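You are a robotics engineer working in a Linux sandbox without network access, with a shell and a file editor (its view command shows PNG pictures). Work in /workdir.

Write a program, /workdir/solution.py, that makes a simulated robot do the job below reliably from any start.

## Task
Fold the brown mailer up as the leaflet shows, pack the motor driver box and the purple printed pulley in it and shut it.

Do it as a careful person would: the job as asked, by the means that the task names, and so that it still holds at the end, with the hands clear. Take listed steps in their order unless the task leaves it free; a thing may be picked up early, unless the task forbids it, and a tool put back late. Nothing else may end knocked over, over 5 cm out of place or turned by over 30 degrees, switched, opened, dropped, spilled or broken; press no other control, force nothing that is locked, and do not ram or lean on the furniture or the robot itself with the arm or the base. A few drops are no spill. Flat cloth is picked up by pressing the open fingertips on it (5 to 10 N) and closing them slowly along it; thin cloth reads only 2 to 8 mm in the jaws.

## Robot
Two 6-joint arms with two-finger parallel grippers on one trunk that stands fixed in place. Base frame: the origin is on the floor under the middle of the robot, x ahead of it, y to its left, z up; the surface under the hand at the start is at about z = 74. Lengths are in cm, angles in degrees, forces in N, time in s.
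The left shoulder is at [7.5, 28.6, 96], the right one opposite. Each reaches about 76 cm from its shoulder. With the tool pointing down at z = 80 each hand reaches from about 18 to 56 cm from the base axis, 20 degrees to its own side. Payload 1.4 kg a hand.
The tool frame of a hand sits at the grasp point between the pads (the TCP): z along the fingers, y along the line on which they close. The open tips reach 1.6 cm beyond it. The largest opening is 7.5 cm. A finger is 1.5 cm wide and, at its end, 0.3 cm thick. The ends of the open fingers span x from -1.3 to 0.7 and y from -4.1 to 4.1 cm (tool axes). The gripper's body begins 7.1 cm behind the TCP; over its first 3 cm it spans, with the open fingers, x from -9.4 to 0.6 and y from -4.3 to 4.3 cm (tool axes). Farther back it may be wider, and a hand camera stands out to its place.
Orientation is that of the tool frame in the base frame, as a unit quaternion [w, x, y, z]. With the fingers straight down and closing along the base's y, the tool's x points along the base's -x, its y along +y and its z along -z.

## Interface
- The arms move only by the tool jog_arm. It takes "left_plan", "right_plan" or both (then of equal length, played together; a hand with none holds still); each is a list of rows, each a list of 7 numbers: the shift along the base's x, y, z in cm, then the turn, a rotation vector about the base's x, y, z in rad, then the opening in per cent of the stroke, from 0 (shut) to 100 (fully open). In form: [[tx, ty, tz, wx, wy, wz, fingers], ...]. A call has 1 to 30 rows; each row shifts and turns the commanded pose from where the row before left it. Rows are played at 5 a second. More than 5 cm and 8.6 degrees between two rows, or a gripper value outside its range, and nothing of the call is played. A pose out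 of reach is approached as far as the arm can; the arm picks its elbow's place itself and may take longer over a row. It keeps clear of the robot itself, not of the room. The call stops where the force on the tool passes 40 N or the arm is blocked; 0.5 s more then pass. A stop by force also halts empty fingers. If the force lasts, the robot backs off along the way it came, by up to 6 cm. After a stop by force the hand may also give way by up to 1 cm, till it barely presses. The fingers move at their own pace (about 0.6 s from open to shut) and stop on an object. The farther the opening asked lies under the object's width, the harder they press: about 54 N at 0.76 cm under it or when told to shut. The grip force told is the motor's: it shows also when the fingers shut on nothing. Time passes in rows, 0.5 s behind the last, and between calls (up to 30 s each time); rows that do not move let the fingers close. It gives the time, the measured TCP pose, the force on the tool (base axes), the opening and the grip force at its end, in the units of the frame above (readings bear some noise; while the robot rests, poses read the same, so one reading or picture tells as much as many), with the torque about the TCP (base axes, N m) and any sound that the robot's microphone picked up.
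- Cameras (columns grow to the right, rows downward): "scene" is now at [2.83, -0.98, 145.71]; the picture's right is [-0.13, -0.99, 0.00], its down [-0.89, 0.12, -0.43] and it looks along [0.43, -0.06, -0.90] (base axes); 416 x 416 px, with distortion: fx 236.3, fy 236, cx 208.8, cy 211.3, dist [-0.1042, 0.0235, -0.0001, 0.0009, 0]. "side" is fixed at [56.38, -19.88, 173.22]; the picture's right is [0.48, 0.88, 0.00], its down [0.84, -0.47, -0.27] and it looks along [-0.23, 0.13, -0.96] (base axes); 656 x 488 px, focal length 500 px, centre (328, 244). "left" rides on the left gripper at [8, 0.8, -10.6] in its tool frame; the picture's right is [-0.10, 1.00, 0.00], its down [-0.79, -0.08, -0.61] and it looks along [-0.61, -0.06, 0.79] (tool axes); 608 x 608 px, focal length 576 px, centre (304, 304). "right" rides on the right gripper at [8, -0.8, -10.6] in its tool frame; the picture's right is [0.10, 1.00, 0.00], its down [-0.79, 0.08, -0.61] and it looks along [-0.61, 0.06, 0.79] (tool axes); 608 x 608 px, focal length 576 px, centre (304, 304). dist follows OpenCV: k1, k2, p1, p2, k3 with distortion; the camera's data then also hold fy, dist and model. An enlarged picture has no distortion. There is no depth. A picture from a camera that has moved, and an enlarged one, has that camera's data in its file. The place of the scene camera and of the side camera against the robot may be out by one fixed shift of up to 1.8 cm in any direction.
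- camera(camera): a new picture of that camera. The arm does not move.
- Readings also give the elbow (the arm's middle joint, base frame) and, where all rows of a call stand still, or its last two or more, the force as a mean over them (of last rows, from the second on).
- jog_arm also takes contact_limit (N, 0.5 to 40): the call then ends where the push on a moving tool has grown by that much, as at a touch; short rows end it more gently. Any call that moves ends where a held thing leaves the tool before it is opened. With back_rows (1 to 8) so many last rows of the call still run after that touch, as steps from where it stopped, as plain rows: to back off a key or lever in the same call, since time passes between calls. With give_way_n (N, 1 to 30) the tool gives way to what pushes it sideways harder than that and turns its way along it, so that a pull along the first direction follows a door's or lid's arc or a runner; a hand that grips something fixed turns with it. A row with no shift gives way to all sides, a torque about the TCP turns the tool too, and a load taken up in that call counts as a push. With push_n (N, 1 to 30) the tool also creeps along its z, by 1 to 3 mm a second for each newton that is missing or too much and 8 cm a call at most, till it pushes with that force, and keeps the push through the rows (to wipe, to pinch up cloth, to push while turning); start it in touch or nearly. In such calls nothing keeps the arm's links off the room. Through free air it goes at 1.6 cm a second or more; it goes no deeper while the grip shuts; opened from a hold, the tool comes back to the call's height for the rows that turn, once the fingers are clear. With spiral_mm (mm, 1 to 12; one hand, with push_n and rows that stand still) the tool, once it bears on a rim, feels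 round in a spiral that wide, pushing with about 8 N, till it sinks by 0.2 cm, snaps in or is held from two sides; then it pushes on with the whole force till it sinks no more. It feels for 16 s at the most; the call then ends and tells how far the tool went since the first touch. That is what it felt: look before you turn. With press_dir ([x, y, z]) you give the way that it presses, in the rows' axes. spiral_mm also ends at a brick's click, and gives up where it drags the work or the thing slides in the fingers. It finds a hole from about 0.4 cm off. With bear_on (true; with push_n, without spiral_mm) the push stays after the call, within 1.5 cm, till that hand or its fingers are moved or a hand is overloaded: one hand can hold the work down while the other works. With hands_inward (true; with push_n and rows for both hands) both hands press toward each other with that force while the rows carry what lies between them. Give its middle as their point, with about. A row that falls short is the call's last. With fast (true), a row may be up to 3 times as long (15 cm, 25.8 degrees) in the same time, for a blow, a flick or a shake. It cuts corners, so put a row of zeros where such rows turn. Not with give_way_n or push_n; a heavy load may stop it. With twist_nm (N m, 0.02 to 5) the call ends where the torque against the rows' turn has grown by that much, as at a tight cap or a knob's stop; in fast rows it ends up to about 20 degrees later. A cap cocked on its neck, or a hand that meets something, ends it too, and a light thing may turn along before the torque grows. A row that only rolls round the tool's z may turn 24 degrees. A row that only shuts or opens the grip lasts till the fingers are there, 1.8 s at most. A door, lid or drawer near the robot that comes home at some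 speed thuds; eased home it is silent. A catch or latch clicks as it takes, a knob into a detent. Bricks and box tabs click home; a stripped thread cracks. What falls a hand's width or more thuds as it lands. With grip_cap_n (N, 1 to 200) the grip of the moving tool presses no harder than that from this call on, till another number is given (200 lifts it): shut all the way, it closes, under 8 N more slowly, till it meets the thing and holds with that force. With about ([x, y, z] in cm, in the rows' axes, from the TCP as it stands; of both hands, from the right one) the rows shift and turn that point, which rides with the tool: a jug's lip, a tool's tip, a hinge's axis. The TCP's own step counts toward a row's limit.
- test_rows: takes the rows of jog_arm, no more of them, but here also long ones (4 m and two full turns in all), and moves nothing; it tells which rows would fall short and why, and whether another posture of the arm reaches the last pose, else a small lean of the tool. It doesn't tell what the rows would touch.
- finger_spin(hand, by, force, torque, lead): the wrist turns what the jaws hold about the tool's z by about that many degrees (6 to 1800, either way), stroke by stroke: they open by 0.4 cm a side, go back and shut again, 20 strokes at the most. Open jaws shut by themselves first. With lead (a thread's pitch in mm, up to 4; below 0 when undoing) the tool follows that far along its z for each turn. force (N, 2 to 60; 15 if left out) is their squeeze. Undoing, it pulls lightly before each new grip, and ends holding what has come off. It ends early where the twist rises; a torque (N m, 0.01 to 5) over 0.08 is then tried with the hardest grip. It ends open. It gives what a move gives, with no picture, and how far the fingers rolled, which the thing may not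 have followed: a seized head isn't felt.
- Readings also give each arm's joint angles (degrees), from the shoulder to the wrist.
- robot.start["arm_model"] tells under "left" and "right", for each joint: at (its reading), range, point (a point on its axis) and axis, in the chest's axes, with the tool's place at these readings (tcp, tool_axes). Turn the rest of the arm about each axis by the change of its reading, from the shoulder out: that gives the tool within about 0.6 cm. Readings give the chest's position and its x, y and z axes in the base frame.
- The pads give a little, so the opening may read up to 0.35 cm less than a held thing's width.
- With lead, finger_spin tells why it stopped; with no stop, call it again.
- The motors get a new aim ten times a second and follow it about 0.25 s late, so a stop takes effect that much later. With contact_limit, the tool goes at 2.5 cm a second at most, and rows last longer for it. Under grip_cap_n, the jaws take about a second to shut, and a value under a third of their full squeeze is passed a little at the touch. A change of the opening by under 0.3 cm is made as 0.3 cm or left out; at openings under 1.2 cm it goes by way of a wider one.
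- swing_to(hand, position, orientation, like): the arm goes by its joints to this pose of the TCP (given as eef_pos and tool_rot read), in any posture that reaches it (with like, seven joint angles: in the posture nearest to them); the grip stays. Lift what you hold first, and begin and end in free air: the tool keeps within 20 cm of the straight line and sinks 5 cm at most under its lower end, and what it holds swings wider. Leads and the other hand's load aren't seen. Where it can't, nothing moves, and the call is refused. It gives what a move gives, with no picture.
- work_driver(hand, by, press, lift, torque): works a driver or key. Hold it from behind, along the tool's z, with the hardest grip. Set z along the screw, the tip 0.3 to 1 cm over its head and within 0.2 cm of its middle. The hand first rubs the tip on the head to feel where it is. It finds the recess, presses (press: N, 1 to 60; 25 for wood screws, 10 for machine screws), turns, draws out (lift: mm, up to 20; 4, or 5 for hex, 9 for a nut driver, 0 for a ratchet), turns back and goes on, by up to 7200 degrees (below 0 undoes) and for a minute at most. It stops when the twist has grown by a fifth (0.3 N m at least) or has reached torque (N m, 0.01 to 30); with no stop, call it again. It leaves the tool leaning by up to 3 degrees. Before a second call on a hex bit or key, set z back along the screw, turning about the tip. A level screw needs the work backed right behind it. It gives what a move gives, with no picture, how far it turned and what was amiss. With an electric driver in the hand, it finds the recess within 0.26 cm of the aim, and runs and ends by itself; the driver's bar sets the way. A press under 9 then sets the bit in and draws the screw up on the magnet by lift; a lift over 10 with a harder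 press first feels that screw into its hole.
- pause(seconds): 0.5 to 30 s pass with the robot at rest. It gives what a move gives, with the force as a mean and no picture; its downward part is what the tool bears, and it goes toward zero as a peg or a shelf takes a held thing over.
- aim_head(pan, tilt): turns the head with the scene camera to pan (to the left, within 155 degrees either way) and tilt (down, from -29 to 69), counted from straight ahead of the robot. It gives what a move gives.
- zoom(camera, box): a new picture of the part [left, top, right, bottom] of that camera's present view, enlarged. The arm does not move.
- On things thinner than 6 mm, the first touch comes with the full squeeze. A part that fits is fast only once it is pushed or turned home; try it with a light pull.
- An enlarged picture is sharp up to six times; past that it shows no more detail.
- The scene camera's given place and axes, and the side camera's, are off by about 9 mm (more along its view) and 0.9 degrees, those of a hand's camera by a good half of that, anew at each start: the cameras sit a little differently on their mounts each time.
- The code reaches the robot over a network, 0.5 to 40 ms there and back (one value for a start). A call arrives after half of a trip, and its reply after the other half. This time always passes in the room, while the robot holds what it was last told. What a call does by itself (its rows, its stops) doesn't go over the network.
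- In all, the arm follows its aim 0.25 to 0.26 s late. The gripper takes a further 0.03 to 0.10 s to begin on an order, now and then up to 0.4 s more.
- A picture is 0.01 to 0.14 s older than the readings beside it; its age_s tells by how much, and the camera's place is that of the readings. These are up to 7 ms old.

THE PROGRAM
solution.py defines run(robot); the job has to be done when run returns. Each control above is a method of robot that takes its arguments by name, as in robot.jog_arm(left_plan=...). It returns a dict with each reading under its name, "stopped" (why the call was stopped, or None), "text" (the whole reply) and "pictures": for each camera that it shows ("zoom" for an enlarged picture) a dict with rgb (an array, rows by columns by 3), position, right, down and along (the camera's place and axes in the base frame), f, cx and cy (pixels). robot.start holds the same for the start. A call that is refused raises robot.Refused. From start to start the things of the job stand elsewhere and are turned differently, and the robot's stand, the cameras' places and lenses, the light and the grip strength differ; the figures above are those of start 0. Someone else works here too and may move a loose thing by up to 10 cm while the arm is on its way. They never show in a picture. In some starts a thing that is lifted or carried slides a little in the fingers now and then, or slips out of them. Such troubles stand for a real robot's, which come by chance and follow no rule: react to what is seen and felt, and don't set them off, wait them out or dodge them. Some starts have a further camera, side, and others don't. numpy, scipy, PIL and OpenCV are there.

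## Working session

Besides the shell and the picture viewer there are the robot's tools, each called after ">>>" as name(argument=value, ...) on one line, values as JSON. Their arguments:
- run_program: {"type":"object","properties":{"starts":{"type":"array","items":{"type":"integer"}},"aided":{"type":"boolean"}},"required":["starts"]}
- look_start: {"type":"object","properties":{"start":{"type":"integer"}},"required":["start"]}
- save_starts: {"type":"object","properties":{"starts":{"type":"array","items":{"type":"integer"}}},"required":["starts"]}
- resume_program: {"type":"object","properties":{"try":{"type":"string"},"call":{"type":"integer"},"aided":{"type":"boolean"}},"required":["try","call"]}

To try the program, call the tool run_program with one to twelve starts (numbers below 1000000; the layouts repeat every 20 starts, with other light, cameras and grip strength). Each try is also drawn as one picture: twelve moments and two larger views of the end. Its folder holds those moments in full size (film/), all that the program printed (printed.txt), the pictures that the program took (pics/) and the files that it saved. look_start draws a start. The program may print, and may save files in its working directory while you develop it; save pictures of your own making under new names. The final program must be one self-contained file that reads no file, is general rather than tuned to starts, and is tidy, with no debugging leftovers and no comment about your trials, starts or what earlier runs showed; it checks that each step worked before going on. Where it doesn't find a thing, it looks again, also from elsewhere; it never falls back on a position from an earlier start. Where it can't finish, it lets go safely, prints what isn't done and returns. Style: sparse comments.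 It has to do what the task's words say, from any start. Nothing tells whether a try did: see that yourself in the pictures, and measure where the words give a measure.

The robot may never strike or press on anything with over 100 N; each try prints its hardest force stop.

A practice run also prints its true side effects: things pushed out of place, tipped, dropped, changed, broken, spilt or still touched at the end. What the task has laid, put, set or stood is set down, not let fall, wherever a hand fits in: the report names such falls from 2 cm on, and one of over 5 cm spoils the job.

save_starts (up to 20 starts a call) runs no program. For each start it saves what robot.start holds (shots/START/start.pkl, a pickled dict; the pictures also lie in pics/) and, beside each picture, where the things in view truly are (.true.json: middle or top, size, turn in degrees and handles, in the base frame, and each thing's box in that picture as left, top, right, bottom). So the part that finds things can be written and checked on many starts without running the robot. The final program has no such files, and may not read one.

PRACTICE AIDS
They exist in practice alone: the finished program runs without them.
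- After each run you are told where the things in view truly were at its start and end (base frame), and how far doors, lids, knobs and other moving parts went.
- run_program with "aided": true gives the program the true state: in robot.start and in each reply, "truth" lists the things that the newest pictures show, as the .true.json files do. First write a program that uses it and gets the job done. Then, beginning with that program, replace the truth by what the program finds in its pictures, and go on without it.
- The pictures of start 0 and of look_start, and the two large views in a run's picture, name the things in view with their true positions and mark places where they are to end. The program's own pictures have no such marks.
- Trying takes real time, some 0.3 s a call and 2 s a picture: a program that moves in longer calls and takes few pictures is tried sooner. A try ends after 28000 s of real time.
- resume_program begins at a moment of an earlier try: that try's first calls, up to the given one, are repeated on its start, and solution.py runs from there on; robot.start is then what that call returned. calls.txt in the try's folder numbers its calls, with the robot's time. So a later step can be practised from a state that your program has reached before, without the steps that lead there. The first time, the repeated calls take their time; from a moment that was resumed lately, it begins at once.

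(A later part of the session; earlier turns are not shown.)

```bash
cd /workdir; cat src/sides.py src/lid.py
```

```text
from fold import *

BOX_X = 36.5


class Sides(Folding):
    def steady(self, roll=0.0, force=6):
        """Sets the box on the table, or lifts its far side, with the hand that holds it."""
        side, place = self.holder, self.stand
        pose = carried(self.grip, Pose(place.origin, place.R, 0.0))
        pivot, turn = place.point(0, side * SIDE_V), rot(place.R[:, 0], -side * roll)
        self.go(side, pushing(side, Pose(pivot + turn @ (pose.p - pivot), turn @ pose.R, 0.0), -force * Z), turn=4)

    def settle(self):
        self.steady(force=1)
        self.steady()
        self.card = Card(*self.stand.origin[:2], 0, self.card.angles)
        self.look()

    def set_box(self):
        side = self.holder = -self.lead
        wall = Card(0, 0, 0, {"front": 89})
        pose = wall.pose("front", side, (-7.0, self.tip(side)[1], 0), FRONT_GRIP)
        self.grip, self.stand = shifted(pose, -TABLE * Z), Place(BOX_X, self.lane, 0)
        self.settle()

    def behind_ear(self, side, wall, angle, angles, shift=(0, 0, 0)):
        ear, u = (wall + " ear", side), WALL_U + 1.7
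        frame = self.card.bent((ear, angle)).frame(ear)
        at = self.card.place.local(frame.p + frame.R @ vec(-u if wall == "front" else u, side * (EAR_V + 3.8), -0.5))
        return self.at(side, at * vec(1, side, 1) + shift, angles)

    def sweep_ear(self, side, wall, angles, way):
        def pose(angle, shift=(0, 0, 0)):
            return self.behind_ear(side, wall, angle, angles, shift)

        self.travel(side, pose(way[0], (0, 6, 3)), 7)
        self.go(side, pose(way[0]), step=2.5)
        self.go(side, *map(pose, way[1:-1]), step=2)
        self.go(side, pose(way[-1]), step=1.0, rest=1)
        self.go(side, *(pose(angle) for angle in (120, 85) if angle < way[-1]), pose(70, (0, 3, 4)), step=2.5)

    def fold_ears(self, side):
        ears = ("back ear", side), ("front ear", side)
        for _ in range(3):
            back, front = (self.card.angles[ear] for ear in ears)
            if back < 25:
                self.sweep_ear(side, "back", (0, 58, 8), (-55, -10, 30, 65, 95))
            if back < 68:
                self.sweep_ear(side, "back", (-90, -28, 31), (25, 70, 105, 135, 170))
            if front < 68:
                self.sweep_ear(side, "front", (-90, 0, 35), (-25, 10, 45, 80, 110, 135, 166))
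            self.go(side, self.at(side, (-1, 24, 9), (0, 45, 15)), step=4, turn=7.5)
            if min(self.look(*((ear, 82) for ear in ears))) >= 68:
                return
        raise Failed(f"the {NAME[side]} ears would not stay folded")

    def nudge_back(self, side):
        """Sets the back wall upright, or its ear would bar the side wall's roll."""
        def pose(u, v):
            return self.at(side, (u, v, 13), (0, 52, 2))

        for u in (4.6, 4.0, 3.4):
            back, lid = self.card.angles["back"], self.card.angles["lid"]
            behind = WALL_U + HEIGHT * cos(back) + 7.3 * cos(back + lid) / sin(back + lid) + 2.6
            self.go(side, pose(0, 20), pose(behind, 19), pose(behind, 6), step=3)
            self.go(side, pose(u, 6), step=1, rest=1)
            self.go(side, pose(behind, 6), pose(behind, 19), pose(0, 22), step=3)
            if self.look(("back", 90))[0] > 84:
                return

    def beside(self, side, v, z, tilt, pitch, gap=0.0, force=None):
        """Across a side wall; v and z place the inner finger's tip."""
        return self.at(side, (-0.5, v, z), (0, tilt, pitch), gap, (0, -gap / 2, 1.6), force)

    def astride(self, side, z, tilt, gap):
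        """Across a side wall, the outer finger against its top."""
        return self.beside(side, 9.47 - gap * cos(tilt) - (6 - z) * sin(tilt), z, tilt, 26, gap)

    def raise_side(self, side):
        def behind(angle, tilt, pitch):
            return self.beside(side, SIDE_V + 10.8 * cos(angle) + 0.5 * sin(angle), 0.14 + 10.8 * sin(angle) - 0.5 * cos(angle), tilt, pitch)

        for roll in (12, 14, 16):
            self.go(side, self.beside(side, 23.5, 2.5, 52, 5), step=3)
            self.steady(roll, 0)
            self.go(side, self.beside(side, 23, 0.5, 52, 5), self.beside(side, 19.8, 0.5, 52, 5))
            self.steady()
            if self.look((("outer", side), 5))[0] < 20:
                self.go(side, behind(20, 55, 5), behind(40, 50, 10))
            self.go(side, behind(52, 45, 16), behind(65, 38, 22))
            self.go(side, behind(78, 30, 26), behind(90, 20, 26), step=1.2)
            self.card = self.card.bent((("top", side), 7), (("inner", side), 6))
            if self.look((("outer", side), 80))[0] > 55:
                self.card = self.card.bent((("back ear", side), 89), (("front ear", side), 89))
                return
            self.card = self.card.bent((("top", side), 0), (("inner", side), 0))
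            self.go(side, self.beside(side, 23.5, 11, 40, 15), step=3)
        raise Failed(f"the {NAME[side]} side wall could not be raised")

    def roll_side(self, side, again):
        """The inner finger rolls the inner wall over and down while the outer finger backs the outer wall."""
        def over(angle, gap):
            return self.beside(side, SIDE_V - 5 * sin(angle) + 0.2 * cos(angle), 6 + 5 * cos(angle) + 0.2 * sin(angle), 20, 26, gap)

        def down(angle, tilt):
            v, z = 8.67 - 4.3 * cos(angle) - 0.14 * sin(angle), 6 - 4.3 * sin(angle)
            return self.beside(side, v, z, tilt, 26, (9.5 - v) / cos(tilt) + (6 - z) * max(0, -sin(tilt)))

        def under(v, z, tilt):
            return self.beside(side, v - OPEN * cos(tilt), z + OPEN * sin(tilt), tilt, 26, OPEN)

        if again:
            self.go(side, under(18, 9, 45), under(17, 2.5, 45), step=3, turn=7.5)
            self.go(side, under(13, 2.8, 45), under(11.3, 3.5, 45), under(9.9, 4.2, 35), over(85, 5.8), step=0.8)
        else:
            self.go(side, over(10, 1), over(35, 5.8), over(60, 5.8), over(85, 5.8), step=0.8)
        self.go(side, down(10, 15), down(30, 5), down(50, -5), step=0.8)
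        self.go(side, shifted(down(62, -12), -0.8 * Z), step=0.8, rest=1)
        z = self.tip(side)[2] - 0.2
        self.go(side, self.astride(side, z, -12, 3.0), step=0.8)
        self.go(side, self.astride(side, z + 0.3, -12, 1.25), step=1.0, rest=4)
        self.go(side, self.astride(side, z - 0.2, -4, 1.25), step=1.0, turn=1.2, rest=1)

    def knead_side(self, side, clicks):
        """Rubs the inner wall down in a light grip, so that its tabs find their slots."""
        for squeeze in (6, 9):
            if self.arms.clicks < clicks + 2:
                self.go(side, self.astride(side, 2.0, -1, 1.8), rest=1)
                self.go(side, self.astride(side, 2.0, -3, 1.2)._replace(gap=0.0), rest=6, grip_cap_n=squeeze)
                self.go(side, self.astride(side, 0.3, -3, 1.2)._replace(gap=0.0), step=0.4, rest=1)
        self.go(side, self.beside(side, 7, 1.5, 0, 26, 4), rest=1, grip_cap_n=200)
        self.go(side, self.beside(side, 7, 9, 0, 26, 4), step=3)

    def seat_side(self, side, clicks):
        """Presses on the wall's top till both tabs have clicked into their slots."""
        def pose(z, force=0):
            return self.at(side, (-0.8, 8.8, z), (-90, 0, 12), 3.0, force=(0, 0, -force))

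        self.go(side, pose(9), step=3, turn=7.5)
        self.go(side, pose(6.3), step=1.5)
        for force in (10, 18, 26):
            self.go(side, pose(6.1, force), step=1.0, rest=1)
            if self.arms.clicks >= clicks + 2:
                break
        self.go(side, pose(6.3), pose(9))

    def lock_side(self, side):
        clicks = self.arms.clicks
        for attempt in range(5):
            self.roll_side(side, attempt > 0)
            self.knead_side(side, clicks)
            self.card = self.card.bent((("top", side), 80), (("inner", side), 99))
            outer, = self.look((("outer", side), 90))
            if self.arms.clicks < clicks + 2 and outer > 66:
                self.seat_side(side, clicks)
            if self.arms.clicks > clicks:
                self.card = self.card.bent((("outer", side), 90))
                return self.look()
        raise Failed(f"the {NAME[side]} side wall's tabs did not lock")

    def change_hands(self):
        """The free hand takes the box by its finished side wall, and the other lets go of the front wall."""
        side, other = -self.holder, self.holder
        self.go(side, self.beside(side, 7, 9, 0, 48, 4), step=3, turn=7.5)
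        self.go(side, self.beside(side, 7, 3.2, 0, 48, 4), step=2)
        self.go(side, self.beside(side, 9, 3.2, 0, 48), rest=5, grip_cap_n=30)
        if not 0.4 < self.arms.read(side).gap < 1.6:
            raise Failed("the finished side wall could not be gripped")
        self.holder, self.stand = side, Place(BOX_X + 1.3, self.lane, 0)
        self.grip = relative(self.arms.aim[side], Pose(self.card.place.origin, self.card.place.R, 0.0))
        here = self.arms.read(other)
        self.go(other, here._replace(gap=0.0))
        self.go(other, here._replace(gap=2.5), rest=2)
        self.go(other, shifted(here._replace(gap=2.5), 9 * Z), step=3)
        self.go(other, self.at(other, (-2, 22, 10), (-45, 20, 20)), step=4, turn=7.5)
        self.settle()
from pack import *

UPRIGHT = rot(Y, 90)
CLOSING_X, LID = 34.5, TUCK_U - LID_U
TUCK_WAY = [(9, 42, 7), (16, 48, 7), (23, 53, 7), (30, 57, 7), (36, 62, 7), (40, 70, 7), (43, 80, 7), (45, 90, 6.5), (46, 99, 5.6), (47, 106, 4.7),
            (49, 109, 4.2), (53, 110, 4.2), (57, 110, 4.2), (61, 110, 4.2), (65, 110, 4.2)]


def tuck_point(lid, tuck, radius):
    """The u and z of a point on the tuck flap's outer face."""
    along_lid, along_tuck = (vec(-sin(angle), cos(angle)) for angle in (lid, lid + tuck))
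    return vec(WALL_U, HEIGHT + THICK / 2) + LID * along_lid + radius * along_tuck + THICK / 2 * vec(along_tuck[1], -along_tuck[0])


class Closing(Packing):
    def hold_front(self, side):
        """Takes the box by its front wall and slides it to where both hands reach its lid."""
        def pose(z, gap=0.0, force=0):
            return self.at(side, (-WALL_U, 4.5, z), (-90, 0, 28), gap, force=(0, 0, -force))

        for _ in range(3):
            self.approach(side, lambda: pose(8, 3), 8)
            self.go(side, pose(7, 3), pose(3.3, 3), step=2)
            self.go(side, pose(3.3), rest=5, grip_cap_n=40)
            if self.pinches_card(side):
                break
            self.leave_front(side)
        else:
            raise Failed("the front wall could not be gripped")
        self.card = Card(CLOSING_X, 0, 0, self.card.angles)
        self.go(side, pose(3.3), pose(3.3, force=3), step=1.0, turn=3)
        self.look()

    def leave_front(self, side):
        here = self.arms.read(side)
        self.go(side, here._replace(gap=0.0))
        self.go(side, here._replace(gap=2.5), rest=2, grip_cap_n=200)
        self.go(side, shifted(here._replace(gap=2.5), 8 * Z), self.at(side, (-3, 21, 12), (-90, 0, 35), 2.5), step=3)

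    def crease_wing(self, side):
        wing = "wing", side

        def pose(angle, gap=0.0, out=0.0):
            return self.card.bent((wing, angle)).pose(wing, side, (15.8, 10.8 + out, 0), UPRIGHT @ tool(-90, 0, 45), gap)

        start = self.card.angles[wing]
        self.go(side, pose(start, 4, 6), step=3, turn=7.5)
        self.go(side, pose(start, 4), step=2)
        self.go(side, pose(start), rest=4)
        self.go(side, *(pose(angle) for angle in (25, 50, 75, 100) if angle > start))
        self.go(side, pose(75), pose(52))
        self.go(side, pose(52, 3), rest=2)
        self.go(side, pose(52, 3, 5), step=2.5)
        self.look((wing, 49))

    def squeeze_wing(self, side, gap):
        """The near finger carries the wing round, and presses it toward the far finger behind the lid."""
        def pose(angle, gap, out=0.0):
            at = (LID_U + 5.5, WING_V + (3.6 + out) * cos(angle) + 0.14 * sin(angle), (3.6 + out) * sin(angle) - 0.14 * cos(angle))
            return self.card.pose("lid", side, at, UPRIGHT @ tool(-90, 0, 62), gap, (-0.6, -gap / 2, 1.6))

        self.go(side, pose(15, 6, 4), step=3, turn=7.5)
        self.go(side, pose(30, 6), pose(60, 6), pose(90, 6), pose(115, 5, 0.4), pose(135, 3.6, 1))
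        self.go(side, pose(150, 2.6, 1.3), pose(165, gap, 1.3), step=0.5, rest=3)
        self.go(side, pose(135, 4), pose(100, 6), pose(60, 6), pose(30, 6, 3), step=2)
        self.look((("wing", side), 88))

    def bend_wing(self, side):
        wing = "wing", side
        self.hold_front(-side)
        for gap in (1.3, 1.3, 1.0, 0.8):
            if self.card.angles[wing] < 32:
                self.crease_wing(side)
            if self.card.angles[wing] >= 32:
                self.squeeze_wing(side, gap)
            if self.card.angles[wing] > 78:
                return self.leave_front(-side)
        raise Failed(f"the lid's {NAME[side]} wing would not stay bent")

    def on_tuck(self, side, lid, tuck, gap=0.0, out=0.0, push=0.0, pull=0.0):
        card = self.card.bent(("lid", lid), ("tuck", tuck))
        pose = card.pose("tuck", side, (TUCK_U + 1.8, 3.5 + out, 0), UPRIGHT @ tool(-90, 0, 28), gap)
        return pushing(side, pose, card.frame("lid").R @ vec(-push, 0, pull))

    def back_stop(self, side):
        """The flat of a finger behind the back wall keeps the box from sliding away."""
        def pose(u, v, z):
            return self.card.place.pose(side, (WALL_U + u, v, z), tool(-90, 0, 49) @ rot(X, 18), 3.6, (0, -2.1, 1.6))

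        self.approach(side, lambda: pose(1.5, 13, 4), 7)
        self.go(side, pose(1.5, -1, 3), step=2.5)
        self.go(side, pose(-0.5, -1, 3), step=0.7, rest=1)
        self.look()

    def crease_tuck(self, side):
        lid = self.card.angles["lid"]
        self.travel(side, self.on_tuck(side, lid, 0, 4, 11))
        self.go(side, self.on_tuck(side, lid, 0, 4), step=2)
        self.go(side, self.on_tuck(side, lid, 0), rest=4)
        self.go(side, *(self.on_tuck(side, 2, tuck, push=3, pull=-min(2, tuck / 10)) for tuck in (5, 25, 50, 78)))
        self.go(side, self.on_tuck(side, 2, 60, push=2, pull=-1), self.on_tuck(side, 2, 38))
        self.go(side, self.on_tuck(side, 2, 38, 6), rest=2)
        self.go(side, self.on_tuck(side, 2, 38, 6, 9), step=2.5)
        self.look(("tuck", 37))

    def bend_tuck(self, side):
        for _ in range(3):
            self.crease_tuck(side)
            if self.card.angles["tuck"] > 22:
                return
        raise Failed("the tuck flap would not stay bent")

    def astride_lid(self, side, near, gap, tilt, force=(0, 0)):
        """The near fingertip at this u and z, the far one over the lid."""
        return self.at(side, (near[0], 0, near[1]), (-90, tilt, 35), gap, (0.6, -gap / 2, 1.6), (force[0], 0, force[1]))

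    def fold_tuck(self, side):
        """One fingertip folds the tuck flap, the other joins it on the lid, and both lead the flap into the box."""
        rest = vec(self.card.angles["lid"], self.card.angles["tuck"])
        start = self.astride_lid(side, tuck_point(*rest, 4.4), 7, -16)
        self.travel(side, shifted(start, 2.5 * Z), 18)
        self.go(side, start)
        stop, beyond = self.tip(-side)[0], np.zeros(2)
        for lid, tuck, gap in TUCK_WAY:
            if tuck < min(rest[1] + 3, 100):
                continue
            lid = max(lid, rest[0] + 5)
            near = tuck_point(lid, tuck, np.interp(tuck, (50, 70), (4.3, 3.8)))
            levers = near - tuck_point(0, 0, -LID), near - tuck_point(lid, tuck, 0)
            moments = 17 * np.clip(((lid, tuck) - rest) / np.maximum(rest, 18), 0, 1)
            force = np.linalg.solve([(-z, u) for u, z in levers], moments)
            aim = near + vec(self.tip(-side)[0] - stop, 0) + beyond
            self.go(side, self.astride_lid(side, aim, gap, min(-16, 32 - lid), force), step=0.8)
            miss = near + vec(self.tip(-side)[0] - stop, 0) + 0.05 * force - self.tip(side, (0.6, -gap / 2, 1.6))[::2]
            beyond = np.clip(beyond + 0.5 * miss, -2, 2)
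        self.card = self.card.changed(self.card.place.R[:, 0] * (self.tip(-side)[0] - stop))

    def press_home(self, side):
        """The far fingertip takes the lid over and shuts it while the near one lets the tuck flap go."""
        def pose(u, z, gap, tilt, down, ahead=0.0):
            return self.at(side, (u, 0, z), (-90, tilt, 35), gap, (0.6, gap / 2, 1.6), (ahead, 0, -down))

        self.go(side, pose(-0.6, 8.5, 4.1, -33, 5, 2), pose(-0.6, 8.3, 4.1, -33, 6.5, 1.5), step=0.5, rest=1)
        self.go(side, pose(-0.6, 8.3, 5.3, -18, 6), pose(-0.7, 7.6, 7, -5, 5), step=0.8)
        self.go(side, pose(-1.2, 6.2, 7, -5, 5), pose(-1.2, 6.2, 7, -5, 9), step=0.8, rest=2)
        self.go(side, pose(-1.2, 6.4, 7, -5, 0), pose(-1.2, 12, 7, -5, 0))
        self.go(side, self.at(side, (-4, 20, 13), (-90, 0, 35), 7), step=4)

    def is_shut(self):
        return self.look(("lid", 90), ("tuck", 88))[0] > 80

    def shut(self, side):
        for _ in range(4):
            self.fold_tuck(side)
            self.press_home(side)
            if self.is_shut():
                return
        raise Failed("the lid would not stay shut")

    def leave_back(self, side):
        here = self.arms.aim[side]
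        away = self.card.place.R @ vec(2, 0, 0)
        self.go(side, shifted(here, away), shifted(here, away + self.card.place.R @ vec(0, 14 * side, 2)), step=3)
        self.travel(side, self.at(side, (0, 22, 12), (-45, 0, 20), here.gap))
```

```bash
cd /workdir; cat src/pack.py; cat dev/harness.py dev/tools.py dev/sum.py; cat dev/lk.py
```

```text
from sides import *

GRASP_Z, GRASP_PITCH, RESTING_U = 0.55, 26, 0.8


class Packing(Sides):
    def let_go_of_box(self):
        side = self.holder
        self.go(-side, self.at(-side, (-3, 22, 12), (0, 0, 20), OPEN), step=4, turn=7.5)
        self.steady(force=0)
        self.arms.grip(side, 3.5, grip_cap_n=200)
        self.go(side, shifted(self.arms.aim[side], 8 * Z), step=3)
        self.go(side, self.at(side, (-3, 22, 12), (0, 0, 20), OPEN), step=4)
        self.park()

    def in_box(self, place):
        u, v, _ = self.card.place.local(place.origin)
        return abs(u) < WALL_U and abs(v) < SIDE_V

    def grasp_for(self, kind, place):
        """The grasp across the thing that leaves the arm most room."""
        side, options = kind.side, []
        yaws = np.arange(0, 360, 180 if kind is DRIVER else 15) + place.yaw
        if self.in_box(place):
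            yaws = [max(yaws, key=lambda yaw: cos(yaw - self.card.place.yaw))]
        for yaw in yaws:
            gap = kind.width + 1.2 if self.in_box(place) else OPEN
            pose = Place(*place.origin[:2], yaw).pose(side, (-kind.ahead, 0, GRASP_Z), tool(0, 0, GRASP_PITCH), gap)
            room = min(joint_room(side, pose), joint_room(side, shifted(pose, 6 * Z)), 10 * stand_room(side, pose))
            options.append((min(room, 12) - 0.03 * abs(joints(side, pose)[0][5]), pose))
        return max(options, key=lambda option: option[0])[1]

    def holds(self, kind):
        return abs(self.arms.read(kind.side).gap - kind.width) < 0.7

    def between_fingers(self, side):
        """The fine detail that the hand's camera shows of what the hand holds."""
        view = self.eyes.hand(side)
        column, row = view.centre.astype(int)
        return (view.light - cv2.GaussianBlur(view.light, (0, 0), 4))[row - 124:row + 96, column - 110:column + 110]

    def stand_by(self, side):
        hand = self.arms.aim[side]
        self.go(side, shifted(hand, max(0, TABLE + 10 - hand.p[2]) * vec(-0.1, 0, 1)), step=3)
        self.go(side, self.at(side, (-3, 22, 12), (0, 0, 20), hand.gap), step=4, turn=7.5)
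        self.park(side)

    def pick(self, kind, place):
        """Grips the thing; False if it was not there."""
        side, pose = kind.side, self.grasp_for(kind, place)
        self.travel(side, shifted(pose, 4 * Z), 10)
        seen = spot(self.eyes.hand(side), kind, place.origin, 4)
        if not seen or np.linalg.norm(seen.origin - place.origin) > 2.5:
            return False
        turn = (seen.yaw - place.yaw + 90) % 180 - 90
        pose = carried(shifted(pose, -place.origin), Pose(seen.origin, rot(Z, turn), 0.0))
        self.go(side, shifted(pose, 3 * Z), pose, step=2)
        self.arms.grip(side, 0.0, rest=7, grip_cap_n=16)
        self.load = kind
        return self.holds(kind)

    def set_down(self):
        """Lowers whatever the hand still holds to the table, and lets it go."""
        side, gap = self.load.side, self.load.width + 1.2
        hand = self.arms.aim[side]
        if self.holds(self.load):
            self.arms.move({side: shifted(hand, (TABLE + GRASP_Z - (hand.p + hand.R @ TIP)[2]) * Z)}, step=1.0)
        self.arms.grip(side, gap, grip_cap_n=200)
        self.load = None

    def carry(self, kind, height):
        """Takes the held thing into the box, unless it slides or slips on the way."""
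        side, u = kind.side, RESTING_U - kind.ahead
        gripped = self.between_fingers(side)[50:-50, 50:-50]

        def pose(u, v, z):
            return self.at(side, (u, v, GRASP_Z + z), (0, 0, GRASP_PITCH))

        def firm():
            match = cv2.matchTemplate(self.between_fingers(side), gripped, cv2.TM_CCOEFF_NORMED)
            slide = np.hypot(*np.subtract(np.unravel_index(match.argmax(), match.shape), 50))
            note("seat", slide, match.max())
            return self.holds(kind) and slide < kind.play

        hand, beside = self.arms.aim[side], pose(-1.5, 17, height)
        self.go(side, shifted(hand, height * Z), beside, step=3, turn=7.5)
        self.look()
        if not firm():
            return
        self.go(side, pose(-1.5, 16, 7.8), pose(u - 0.9, 3.5, 7.8), step=2.5)
        if firm():
            self.go(side, pose(u - 0.7, 3.5, 4), step=1.5)
            if self.arms.lag(side)[2] < 1.0:
                return self.go(side, pose(u - 0.4, 3.5, 2), pose(u, 3.5, 0.4), step=0.8)
        self.go(side, pose(u - 0.9, 3.5, 9), pose(-1.5, 17, 9), step=2.5)

    def lies_well(self, kind, place):
        """In the box, and the driver box clear of where the tuck flap goes."""
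        ahead, turn = self.card.place.local(place.origin)[0], place.yaw - self.card.place.yaw
        note("lies", self.card.place.local(place.origin), turn)
        return self.in_box(place) and (kind is PULLEY or ahead - 4 * abs(cos(turn)) - 2.4 * abs(sin(turn)) > -4.6 and ahead < 2.2)

    def pack(self, kind):
        for _ in range(7):
            self.look()
            place = self.find(kind)
            if self.lies_well(kind, place):
                return
            if self.pick(kind, place):
                self.carry(kind, 7.8 if self.in_box(place) else 2.5)
            if self.load:
                self.set_down()
            self.stand_by(kind.side)
        raise Failed(f"the {kind.name} could not be put in the mailer")
import os, sys, glob, pickle, time, traceback
sys.path[:0]=['/workdir/src']
from core import *
np.set_printoptions(precision=2, suppress=True, linewidth=220)
LOG=[None]
def log(*a):
    if LOG[0] is None: LOG[0]=open('log.txt','a')
    print(*a,file=LOG[0],flush=True)
import builtins; builtins.note=log
class Spy:
    """wraps the robot: counts calls, keeps truth, logs odd replies"""
    def __init__(s,robot): s.robot=robot; s.start=robot.start; s.Refused=robot.Refused; s.n=0; s.T={}; s.last=robot.start; s.pic0=robot.start.get('pictures'); s.note(robot.start)
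    def note(s,r):
        for t in r.get('truth') or []: s.T[t['name'].replace('brown mailer ','')]=dict(t,t=s.n)
    def __getattr__(s,name):
        f=getattr(s.robot,name)
        def call(**kw):
            r=f(**kw); s.n+=1; s.note(r)
            if name=='camera' and kw['camera']=='scene': s.pic0={**s.pic0,'scene':r['pictures']['scene']}
            if name=='jog_arm':
                with open('jog.pkl','ab') as f_: pickle.dump((s.n,kw,{k:v for k,v in r.items() if k not in('pictures','truth')}),f_)
            if name not in('zoom','camera','test_rows'):
                s.last=r
                extra=[l for l in r['text'].split('\n') if l and not l.startswith(('clock','left_','right_','chest','head','left joints','right joints')) and 'stops so far' not in l]
                if extra or r['stopped']: log('   !!',s.n,str(extra or r['stopped'])[:130].replace('hand out of reach, approached as far as the arm can','OOR'))
            return r
        return call
SPY=[None]
def short(n): return n.replace('left ','L').replace('right ','R').replace('wall','').replace('front ear','fe').replace('back ear','be').replace('lid wing','wing').replace('flap','').replace(' ','')
SEEN={}
def truth(tag='',more='',full=False):
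    s=SPY[0]; t=s.T.get('brown mailer')
    if not t: log(s.n,tag,more); return
    c=t['centre']; m=f"M{c[0]},{c[1]},{t['yaw']+90:.0f}"+(f" z{c[2]-74.15:.1f} t{t['tilt']}" if t['tilt']>1 or c[2]>74.35 else '')
    now={short(n):(t['now'],'' if t['t']==s.n else '?') for n,t in sorted(s.T.items()) if 'now' in t}
    out=[f'{k}={a:.0f}{q}' for k,(a,q) in now.items() if (abs(a)>=1.5 if full else abs(a-SEEN.get(k,0))>=2)]
    SEEN.update({k:a for k,(a,q) in now.items() if full or abs(a-SEEN.get(k,0))>=2})
    log(f"{s.n} {tag}:",*([m] if full or m!=SEEN.get('M') else []),*out,more); SEEN['M']=m
def true_place():
    t=SPY[0].T['brown mailer']; return Place(t['centre'][0],t['centre'][1],t['yaw']+90)
def state(arms,side,box=None,ref=(0,0,1.6)):
    r=arms.read(side); p=r.p+r.R@vec(ref[0],ref[1]*side,ref[2]); R=box.R.T if box else np.eye(3)
    log(f"      {NAME[side][0]} tip{box.local(p) if box else p} e{R@arms.lag(side)} r{np.degrees(turn_between(arms.aim[side].R,r.R)).round(0)} F{(R@vec(*arms.now[NAME[side]+'_force'])).round(0)} w{r.gap} room{joint_room(side,r):.0f}")
def project(pic,P):
    d=np.atleast_2d(P)-pic['position']
    z=d@pic['along']; x=d@pic['right']/z; y=d@pic['down']/z
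    if pic.get('dist') is not None:
        k1,k2,p1,p2,k3=pic['dist']; r2=x*x+y*y; g=1+k1*r2+k2*r2**2+k3*r2**3
        x,y=x*g+2*p1*x*y+p2*(r2+2*x*x),y*g+p1*(r2+2*y*y)+2*p2*x*y
    return np.c_[pic['cx']+pic['f']*x,pic['cy']+pic.get('fy',pic['f'])*y]
def save(name,pic):
    os.makedirs('s',exist_ok=True); cv2.imwrite(f's/{SPY[0].n:03d}_{name}.png',np.ascontiguousarray(pic['rgb'][:,:,::-1]))
def snap(name,P,half=18,cams=('scene',)):
    s=SPY[0]
    for cam in cams:
        if cam not in('left','right') and cam not in s.pic0: continue
        if cam in('left','right'): save(name+cam[0],s.camera(camera=cam)['pictures'][cam]); continue
        pic=s.pic0[cam]; c=project(pic,P)[0]; r=half*pic['f']/((P-pic['position'])@pic['along'])
        H,W=pic['rgb'].shape[:2]
        save(name+cam[1],s.zoom(camera=cam,box=[int(b) for b in(max(0,c[0]-r),max(0,c[1]-r),min(W,c[0]+r),min(H,c[1]+r))])['pictures']['zoom'])
def key(r): return '_'.join(f'{x:.1f}' for x in [r['clock'],*r['left_eef_pos'],*r['right_eef_pos']])
def drive(robot,Job,stages,until=None):
    try: drive_(robot,Job,stages,until)
    finally: pass
def drive_(robot,Job,stages,until=None):
    spy=SPY[0]=Spy(robot); done=[]
    job=Job(spy); pickle.dump({k:v for k,v in robot.start.items() if k not in('pictures','truth')},open('jog.pkl','wb'))
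    if robot.start['clock']>1:
        f='/workdir/dev/ck/'+key(robot.start)+'.pkl'
        if not os.path.exists(f):
            r=robot.start; d=lambda g:np.abs(np.array(list(map(float,os.path.basename(g)[:-4].split('_'))))-np.array(list(map(float,key(r).split('_'))))).max()
            f=min(glob.glob('/workdir/dev/ck/*.pkl'),key=d); log('nearest checkpoint',d(f))
        D=pickle.load(open(f,'rb')); done=D['done']; spy.n=D['n']; spy.pic0=D['pic0']; spy.T={**D['T'],**spy.T}
        for t in spy.T.values():
            if t['t']==0: t['t']=spy.n
        vars(job.arms).update(D['aim'])
        for k,v in D['job'].items():
            if k=='eyes': vars(job.eyes).update(v)
            else: setattr(job,k,v)
        if not hasattr(job,'link'): job.link=(true_place(),job.card.place)
        log('resumed after',done[-1],spy.n)
    for st in stages:
        name=st if isinstance(st,str) else st[0]+str(st[1])
        if name in done: continue
        t0=time.time()
        try:
            getattr(job,st)() if isinstance(st,str) else getattr(job,st[0])(*st[1:])
        except Exception:
            log('FAIL',*[f'{f.name}{f.lineno}' for f in traceback.extract_tb(sys.exc_info()[2])[1:] if f.name not in('both','go')],repr(sys.exc_info()[1])[:150]); truth('error'); return
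        done=done+[name]
        if name=='calibrate': job.link=(true_place(),job.card.place)
        job.arms.now=spy.pause(seconds=0.5)
        truth('='+name,full=True)
        J={k:v for k,v in vars(job).items() if k not in('robot','arms','eyes')}
        if hasattr(job,'eyes'): J['eyes']={k:v for k,v in vars(job.eyes).items() if k not in('robot','arms')}
        pickle.dump(dict(done=done,n=spy.n,aim={k:v for k,v in vars(job.arms).items() if k not in('robot','now')},job=J,pic0=spy.pic0,T=spy.T),open('/workdir/dev/ck/'+key(spy.last)+'.pkl','wb'))
        log(f'CK {name} call {spy.n} clock {spy.last["clock"]:.0f} real {time.time()-t0:.0f}')
        if name==until: break
from harness import *
from job import *
import job, geo
def true_angles():
    out={}
    for n,t in SPY[0].T.items():
        if 'now' not in t: continue
        w=n.split(); side={'left':LEFT,'right':RIGHT}.get(w[0]); r=' '.join(w[1:] if side else w)
        r={'front wall':'front','back wall':'back','tuck flap':'tuck','lid wing':'wing','outer wall':'outer','wall top':'top','inner wall':'inner'}.get(r,r)
        k=(r,side) if side else r
        if k in PANELS: out[k]=t['now']
    return out
def f1(v,n=1): return ','.join(f'{x:.{n}f}' for x in v)
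class Dev:
    """mixin: logs each move, truth-based look"""
    loud=True
    def true_card(s):
        a,b=s.link; t=true_place(); o=b.point(*a.local(t.origin)); A=true_angles(); tilt=SPY[0].T['brown mailer']['tilt']
        if tilt>14 and A.get('front',0)<70: A['base']=tilt; A['back']=A.get('back',0)-tilt; o=o-rot(Z,t.yaw)[:,0]*WALL_U*(1-cos(tilt))
        return Card(o[0],o[1],t.yaw-a.yaw+b.yaw,A)
    def picture(s,point,half):
        s.view=super().picture(point,half); s.half=half; return s.view
    def look(s,*a):
        f=sys._getframe(1)
        while f.f_code.co_name in('stayed','approach'): f=f.f_back
        tag=f.f_code.co_name; prior=s.card.bent(*a); s.quality=0
        try: return super().look(*a)
        finally:
            c=s.true_card(); v=s.view; os.makedirs('v',exist_ok=True); d=np.linalg.norm(c.place.origin-s.card.place.origin)
            pickle.dump((v.rgb.astype(np.uint8),v.f,v.centre,v.eye,v.axes,c,{k:tuple(s.arms.read(k)) for k in NAME},prior,s.card,a),open(f'v/{SPY[0].n:03d}_{tag}.pkl','wb'))
            off=[f'{geo.pname(k)}{s.card.angles[k]:.0f}/{x:.0f}' for k,x in c.angles.items() if abs(x-s.card.angles[k])>(6 if k in('back','lid','base','tuck') else 12)]
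            odd=d>0.6 or s.quality<0.7 or s.half!=26
            log(f"{SPY[0].n} {'LOOK' if odd else 'look'} {tag} d{d:.1f} y{s.card.place.yaw-c.place.yaw:.0f} q{s.quality:.2f}",*(['wide'] if s.half!=26 else []),*off)
    def find(s,kind):
        p=super().find(kind); t=SPY[0].T[kind.name]; a,b=s.link; o=b.point(*a.local(vec(*t['centre'])))
        log(f"{SPY[0].n} find {kind.name[:5]} {f1(p.origin[:2])} off{f1((p.origin-o)[:2])} y{(p.yaw-t['yaw']+a.yaw-b.yaw+90)%180-90:.0f}"); return p
    def report(s,name,sides):
        a=s.arms; c=s.true_card(); R=s.card.place.R.T; out=[]
        for k in sides:
            r=a.read(k); p=r.p+r.R@(vec(0.6,-k*r.gap/2,1.6) if name[:4] in('fold','ente') else vec(*TIP)); F=R@vec(*a.now[NAME[k]+'_force'])
            if name[:4] in('fold','ente'): T=c.frame('tuck'); out.append('r%.1f,%.1f'%tuple((T.R.T@(p-T.p)-(TUCK_U,0,0))[::2]))
            out.append(f"| {NAME[k][0]} {f1(c.place.local(p))} e{f1(R@a.lag(k))} r{f1(R@np.degrees(turn_between(a.aim[k].R,r.R)),0)} F{f1(F,0)} w{r.gap:.1f} {geo.contacts(k,r,c)}")
        truth(name,' '.join(out))
        with open('rec.pkl','ab') as f: pickle.dump((SPY[0].n,name,c,{k:tuple(a.read(k)) for k in NAME}),f)
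    def both(s,goals,*a,**k):
        f=sys._getframe(1)
        if f.f_code.co_name=='go': f=f.f_back
        try: super().both(goals,*a,**k)
        finally:
            name=f.f_code.co_name
            if name in s.LOUD: s.report(f'{name[:6]}{f.f_lineno}',goals)
            if f'{name}{f.f_lineno}' in s.PICS or name in s.PICS: s.pic(name[:6])
    LOUD=(); PICS=()
    def pic(s,name,u=3,v=0,half=22,cams=('scene',)):
        t=true_place(); snap(name,t.point(u,v,3),half,cams)
import sys,glob,re,os
# sum.py NNN [stage,stage] : one block per run of that number
for d in sorted(g for a in sys.argv[1:] for g in glob.glob(f'/workdir/runs/{a}'+('' if '_' in a else '_*'))):
    L=open(d+'/log.txt').read().split('\n'); prev={}; out=[]
    for i,l in enumerate(L):
        m=re.match(r'(\d+) (=\w+|error): (M\S+)(.*)',l)
        if m:
            now=dict(re.findall(r'(\w+)=(-?\d+)',m[4])); ch=[f'{k}{v}' for k,v in now.items() if abs(int(v)-int(prev.get(k,0)))>=3]
            prev.update({k:v for k,v in now.items() if abs(int(v)-int(prev.get(k,0)))>=3})
            t=re.search(r' z\S+ t\S+',m[4])
            ch=[c for c in ch if not re.match('[LR](be|fe|inner|outer|top)',c)]; out.append(f"{m[2][1:]}@{m[1]}"+(' '+m[3] if m[2] in('=calibrate','=square_up','=slide_to_work','=set_box','=lock2','=stop','=home','error') else '')+(t[0] if t else '')+(' '+' '.join(ch) if ch else ''))
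        elif '!!' in l and 'heard' not in l and 'held thing' not in l: out.append('!'+l.strip()[3:70])
        elif ' LOOK ' in l: out.append(l[:70])
        elif l.startswith(('FAIL','SHUT')): out.append(l[:170])
    print(os.path.basename(d),'| '.join(out),'\n')
import sys,glob,pickle,os
sys.path[:0]=['/workdir/src','/workdir/dev']
from job import *
np.set_printoptions(precision=2, suppress=True, linewidth=220)
def load(f):
    rgb,ff,centre,eye,axes,true,hands,prior=pickle.load(open(f,'rb'))[:8]
    v=View.__new__(View); v.f,v.centre,v.eye,v.axes=ff,centre,eye,axes
    v.rgb=rgb.astype(np.float32); v.shade()
    return v,true,{k:Pose(*p) for k,p in hands.items()},prior
def ready(f):
    v,true,hands,prior=load(f); b,bt,*_=load(sorted(glob.glob(os.path.dirname(f)+'/*'))[0]); v.discount(hands,b.without(bt)); return v,true,hands,prior
def draw(v,cards,colors=((0,255,0),(255,0,0)),crop=None):
    im=np.ascontiguousarray(v.rgb.astype(np.uint8))
    if hasattr(v,'hidden'): im[v.hidden>0]=(im[v.hidden>0]*0.6+vec(0,0,100)).astype(np.uint8)
    for c,col in zip(cards,colors):
        for p in Edges(v,c).pixel: cv2.circle(im,(int(p[0]+.5),int(p[1]+.5)),1,col,-1)
    return im[:,:,::-1]
def sheet(ims,names,cols,size):
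    W=np.zeros(((len(ims)+cols-1)//cols*size,cols*size,3),np.uint8)
    for i,(im,n) in enumerate(zip(ims,names)):
        im=cv2.resize(im,(size,size),interpolation=cv2.INTER_AREA); cv2.putText(im,n,(3,size-5),0,0.45,(0,255,255),1,cv2.LINE_AA)
        W[i//cols*size:(i//cols+1)*size,i%cols*size:(i%cols+1)*size]=im
    cv2.imwrite('/workdir/v/a.png',W)
if __name__=='__main__':
    fs=[f for g in sys.argv[3:] for f in sorted(glob.glob('/workdir/runs/'+g))]; ims=[]
    for f in fs:
        v,true,hands,prior=ready(f); ims.append(draw(v,[true]))
    print(v.rgb.shape); sheet(ims,[f.split('/')[-3][4:]+' '+f.split('/')[-1][:-4] for f in fs],int(sys.argv[1]),int(sys.argv[2]))
```

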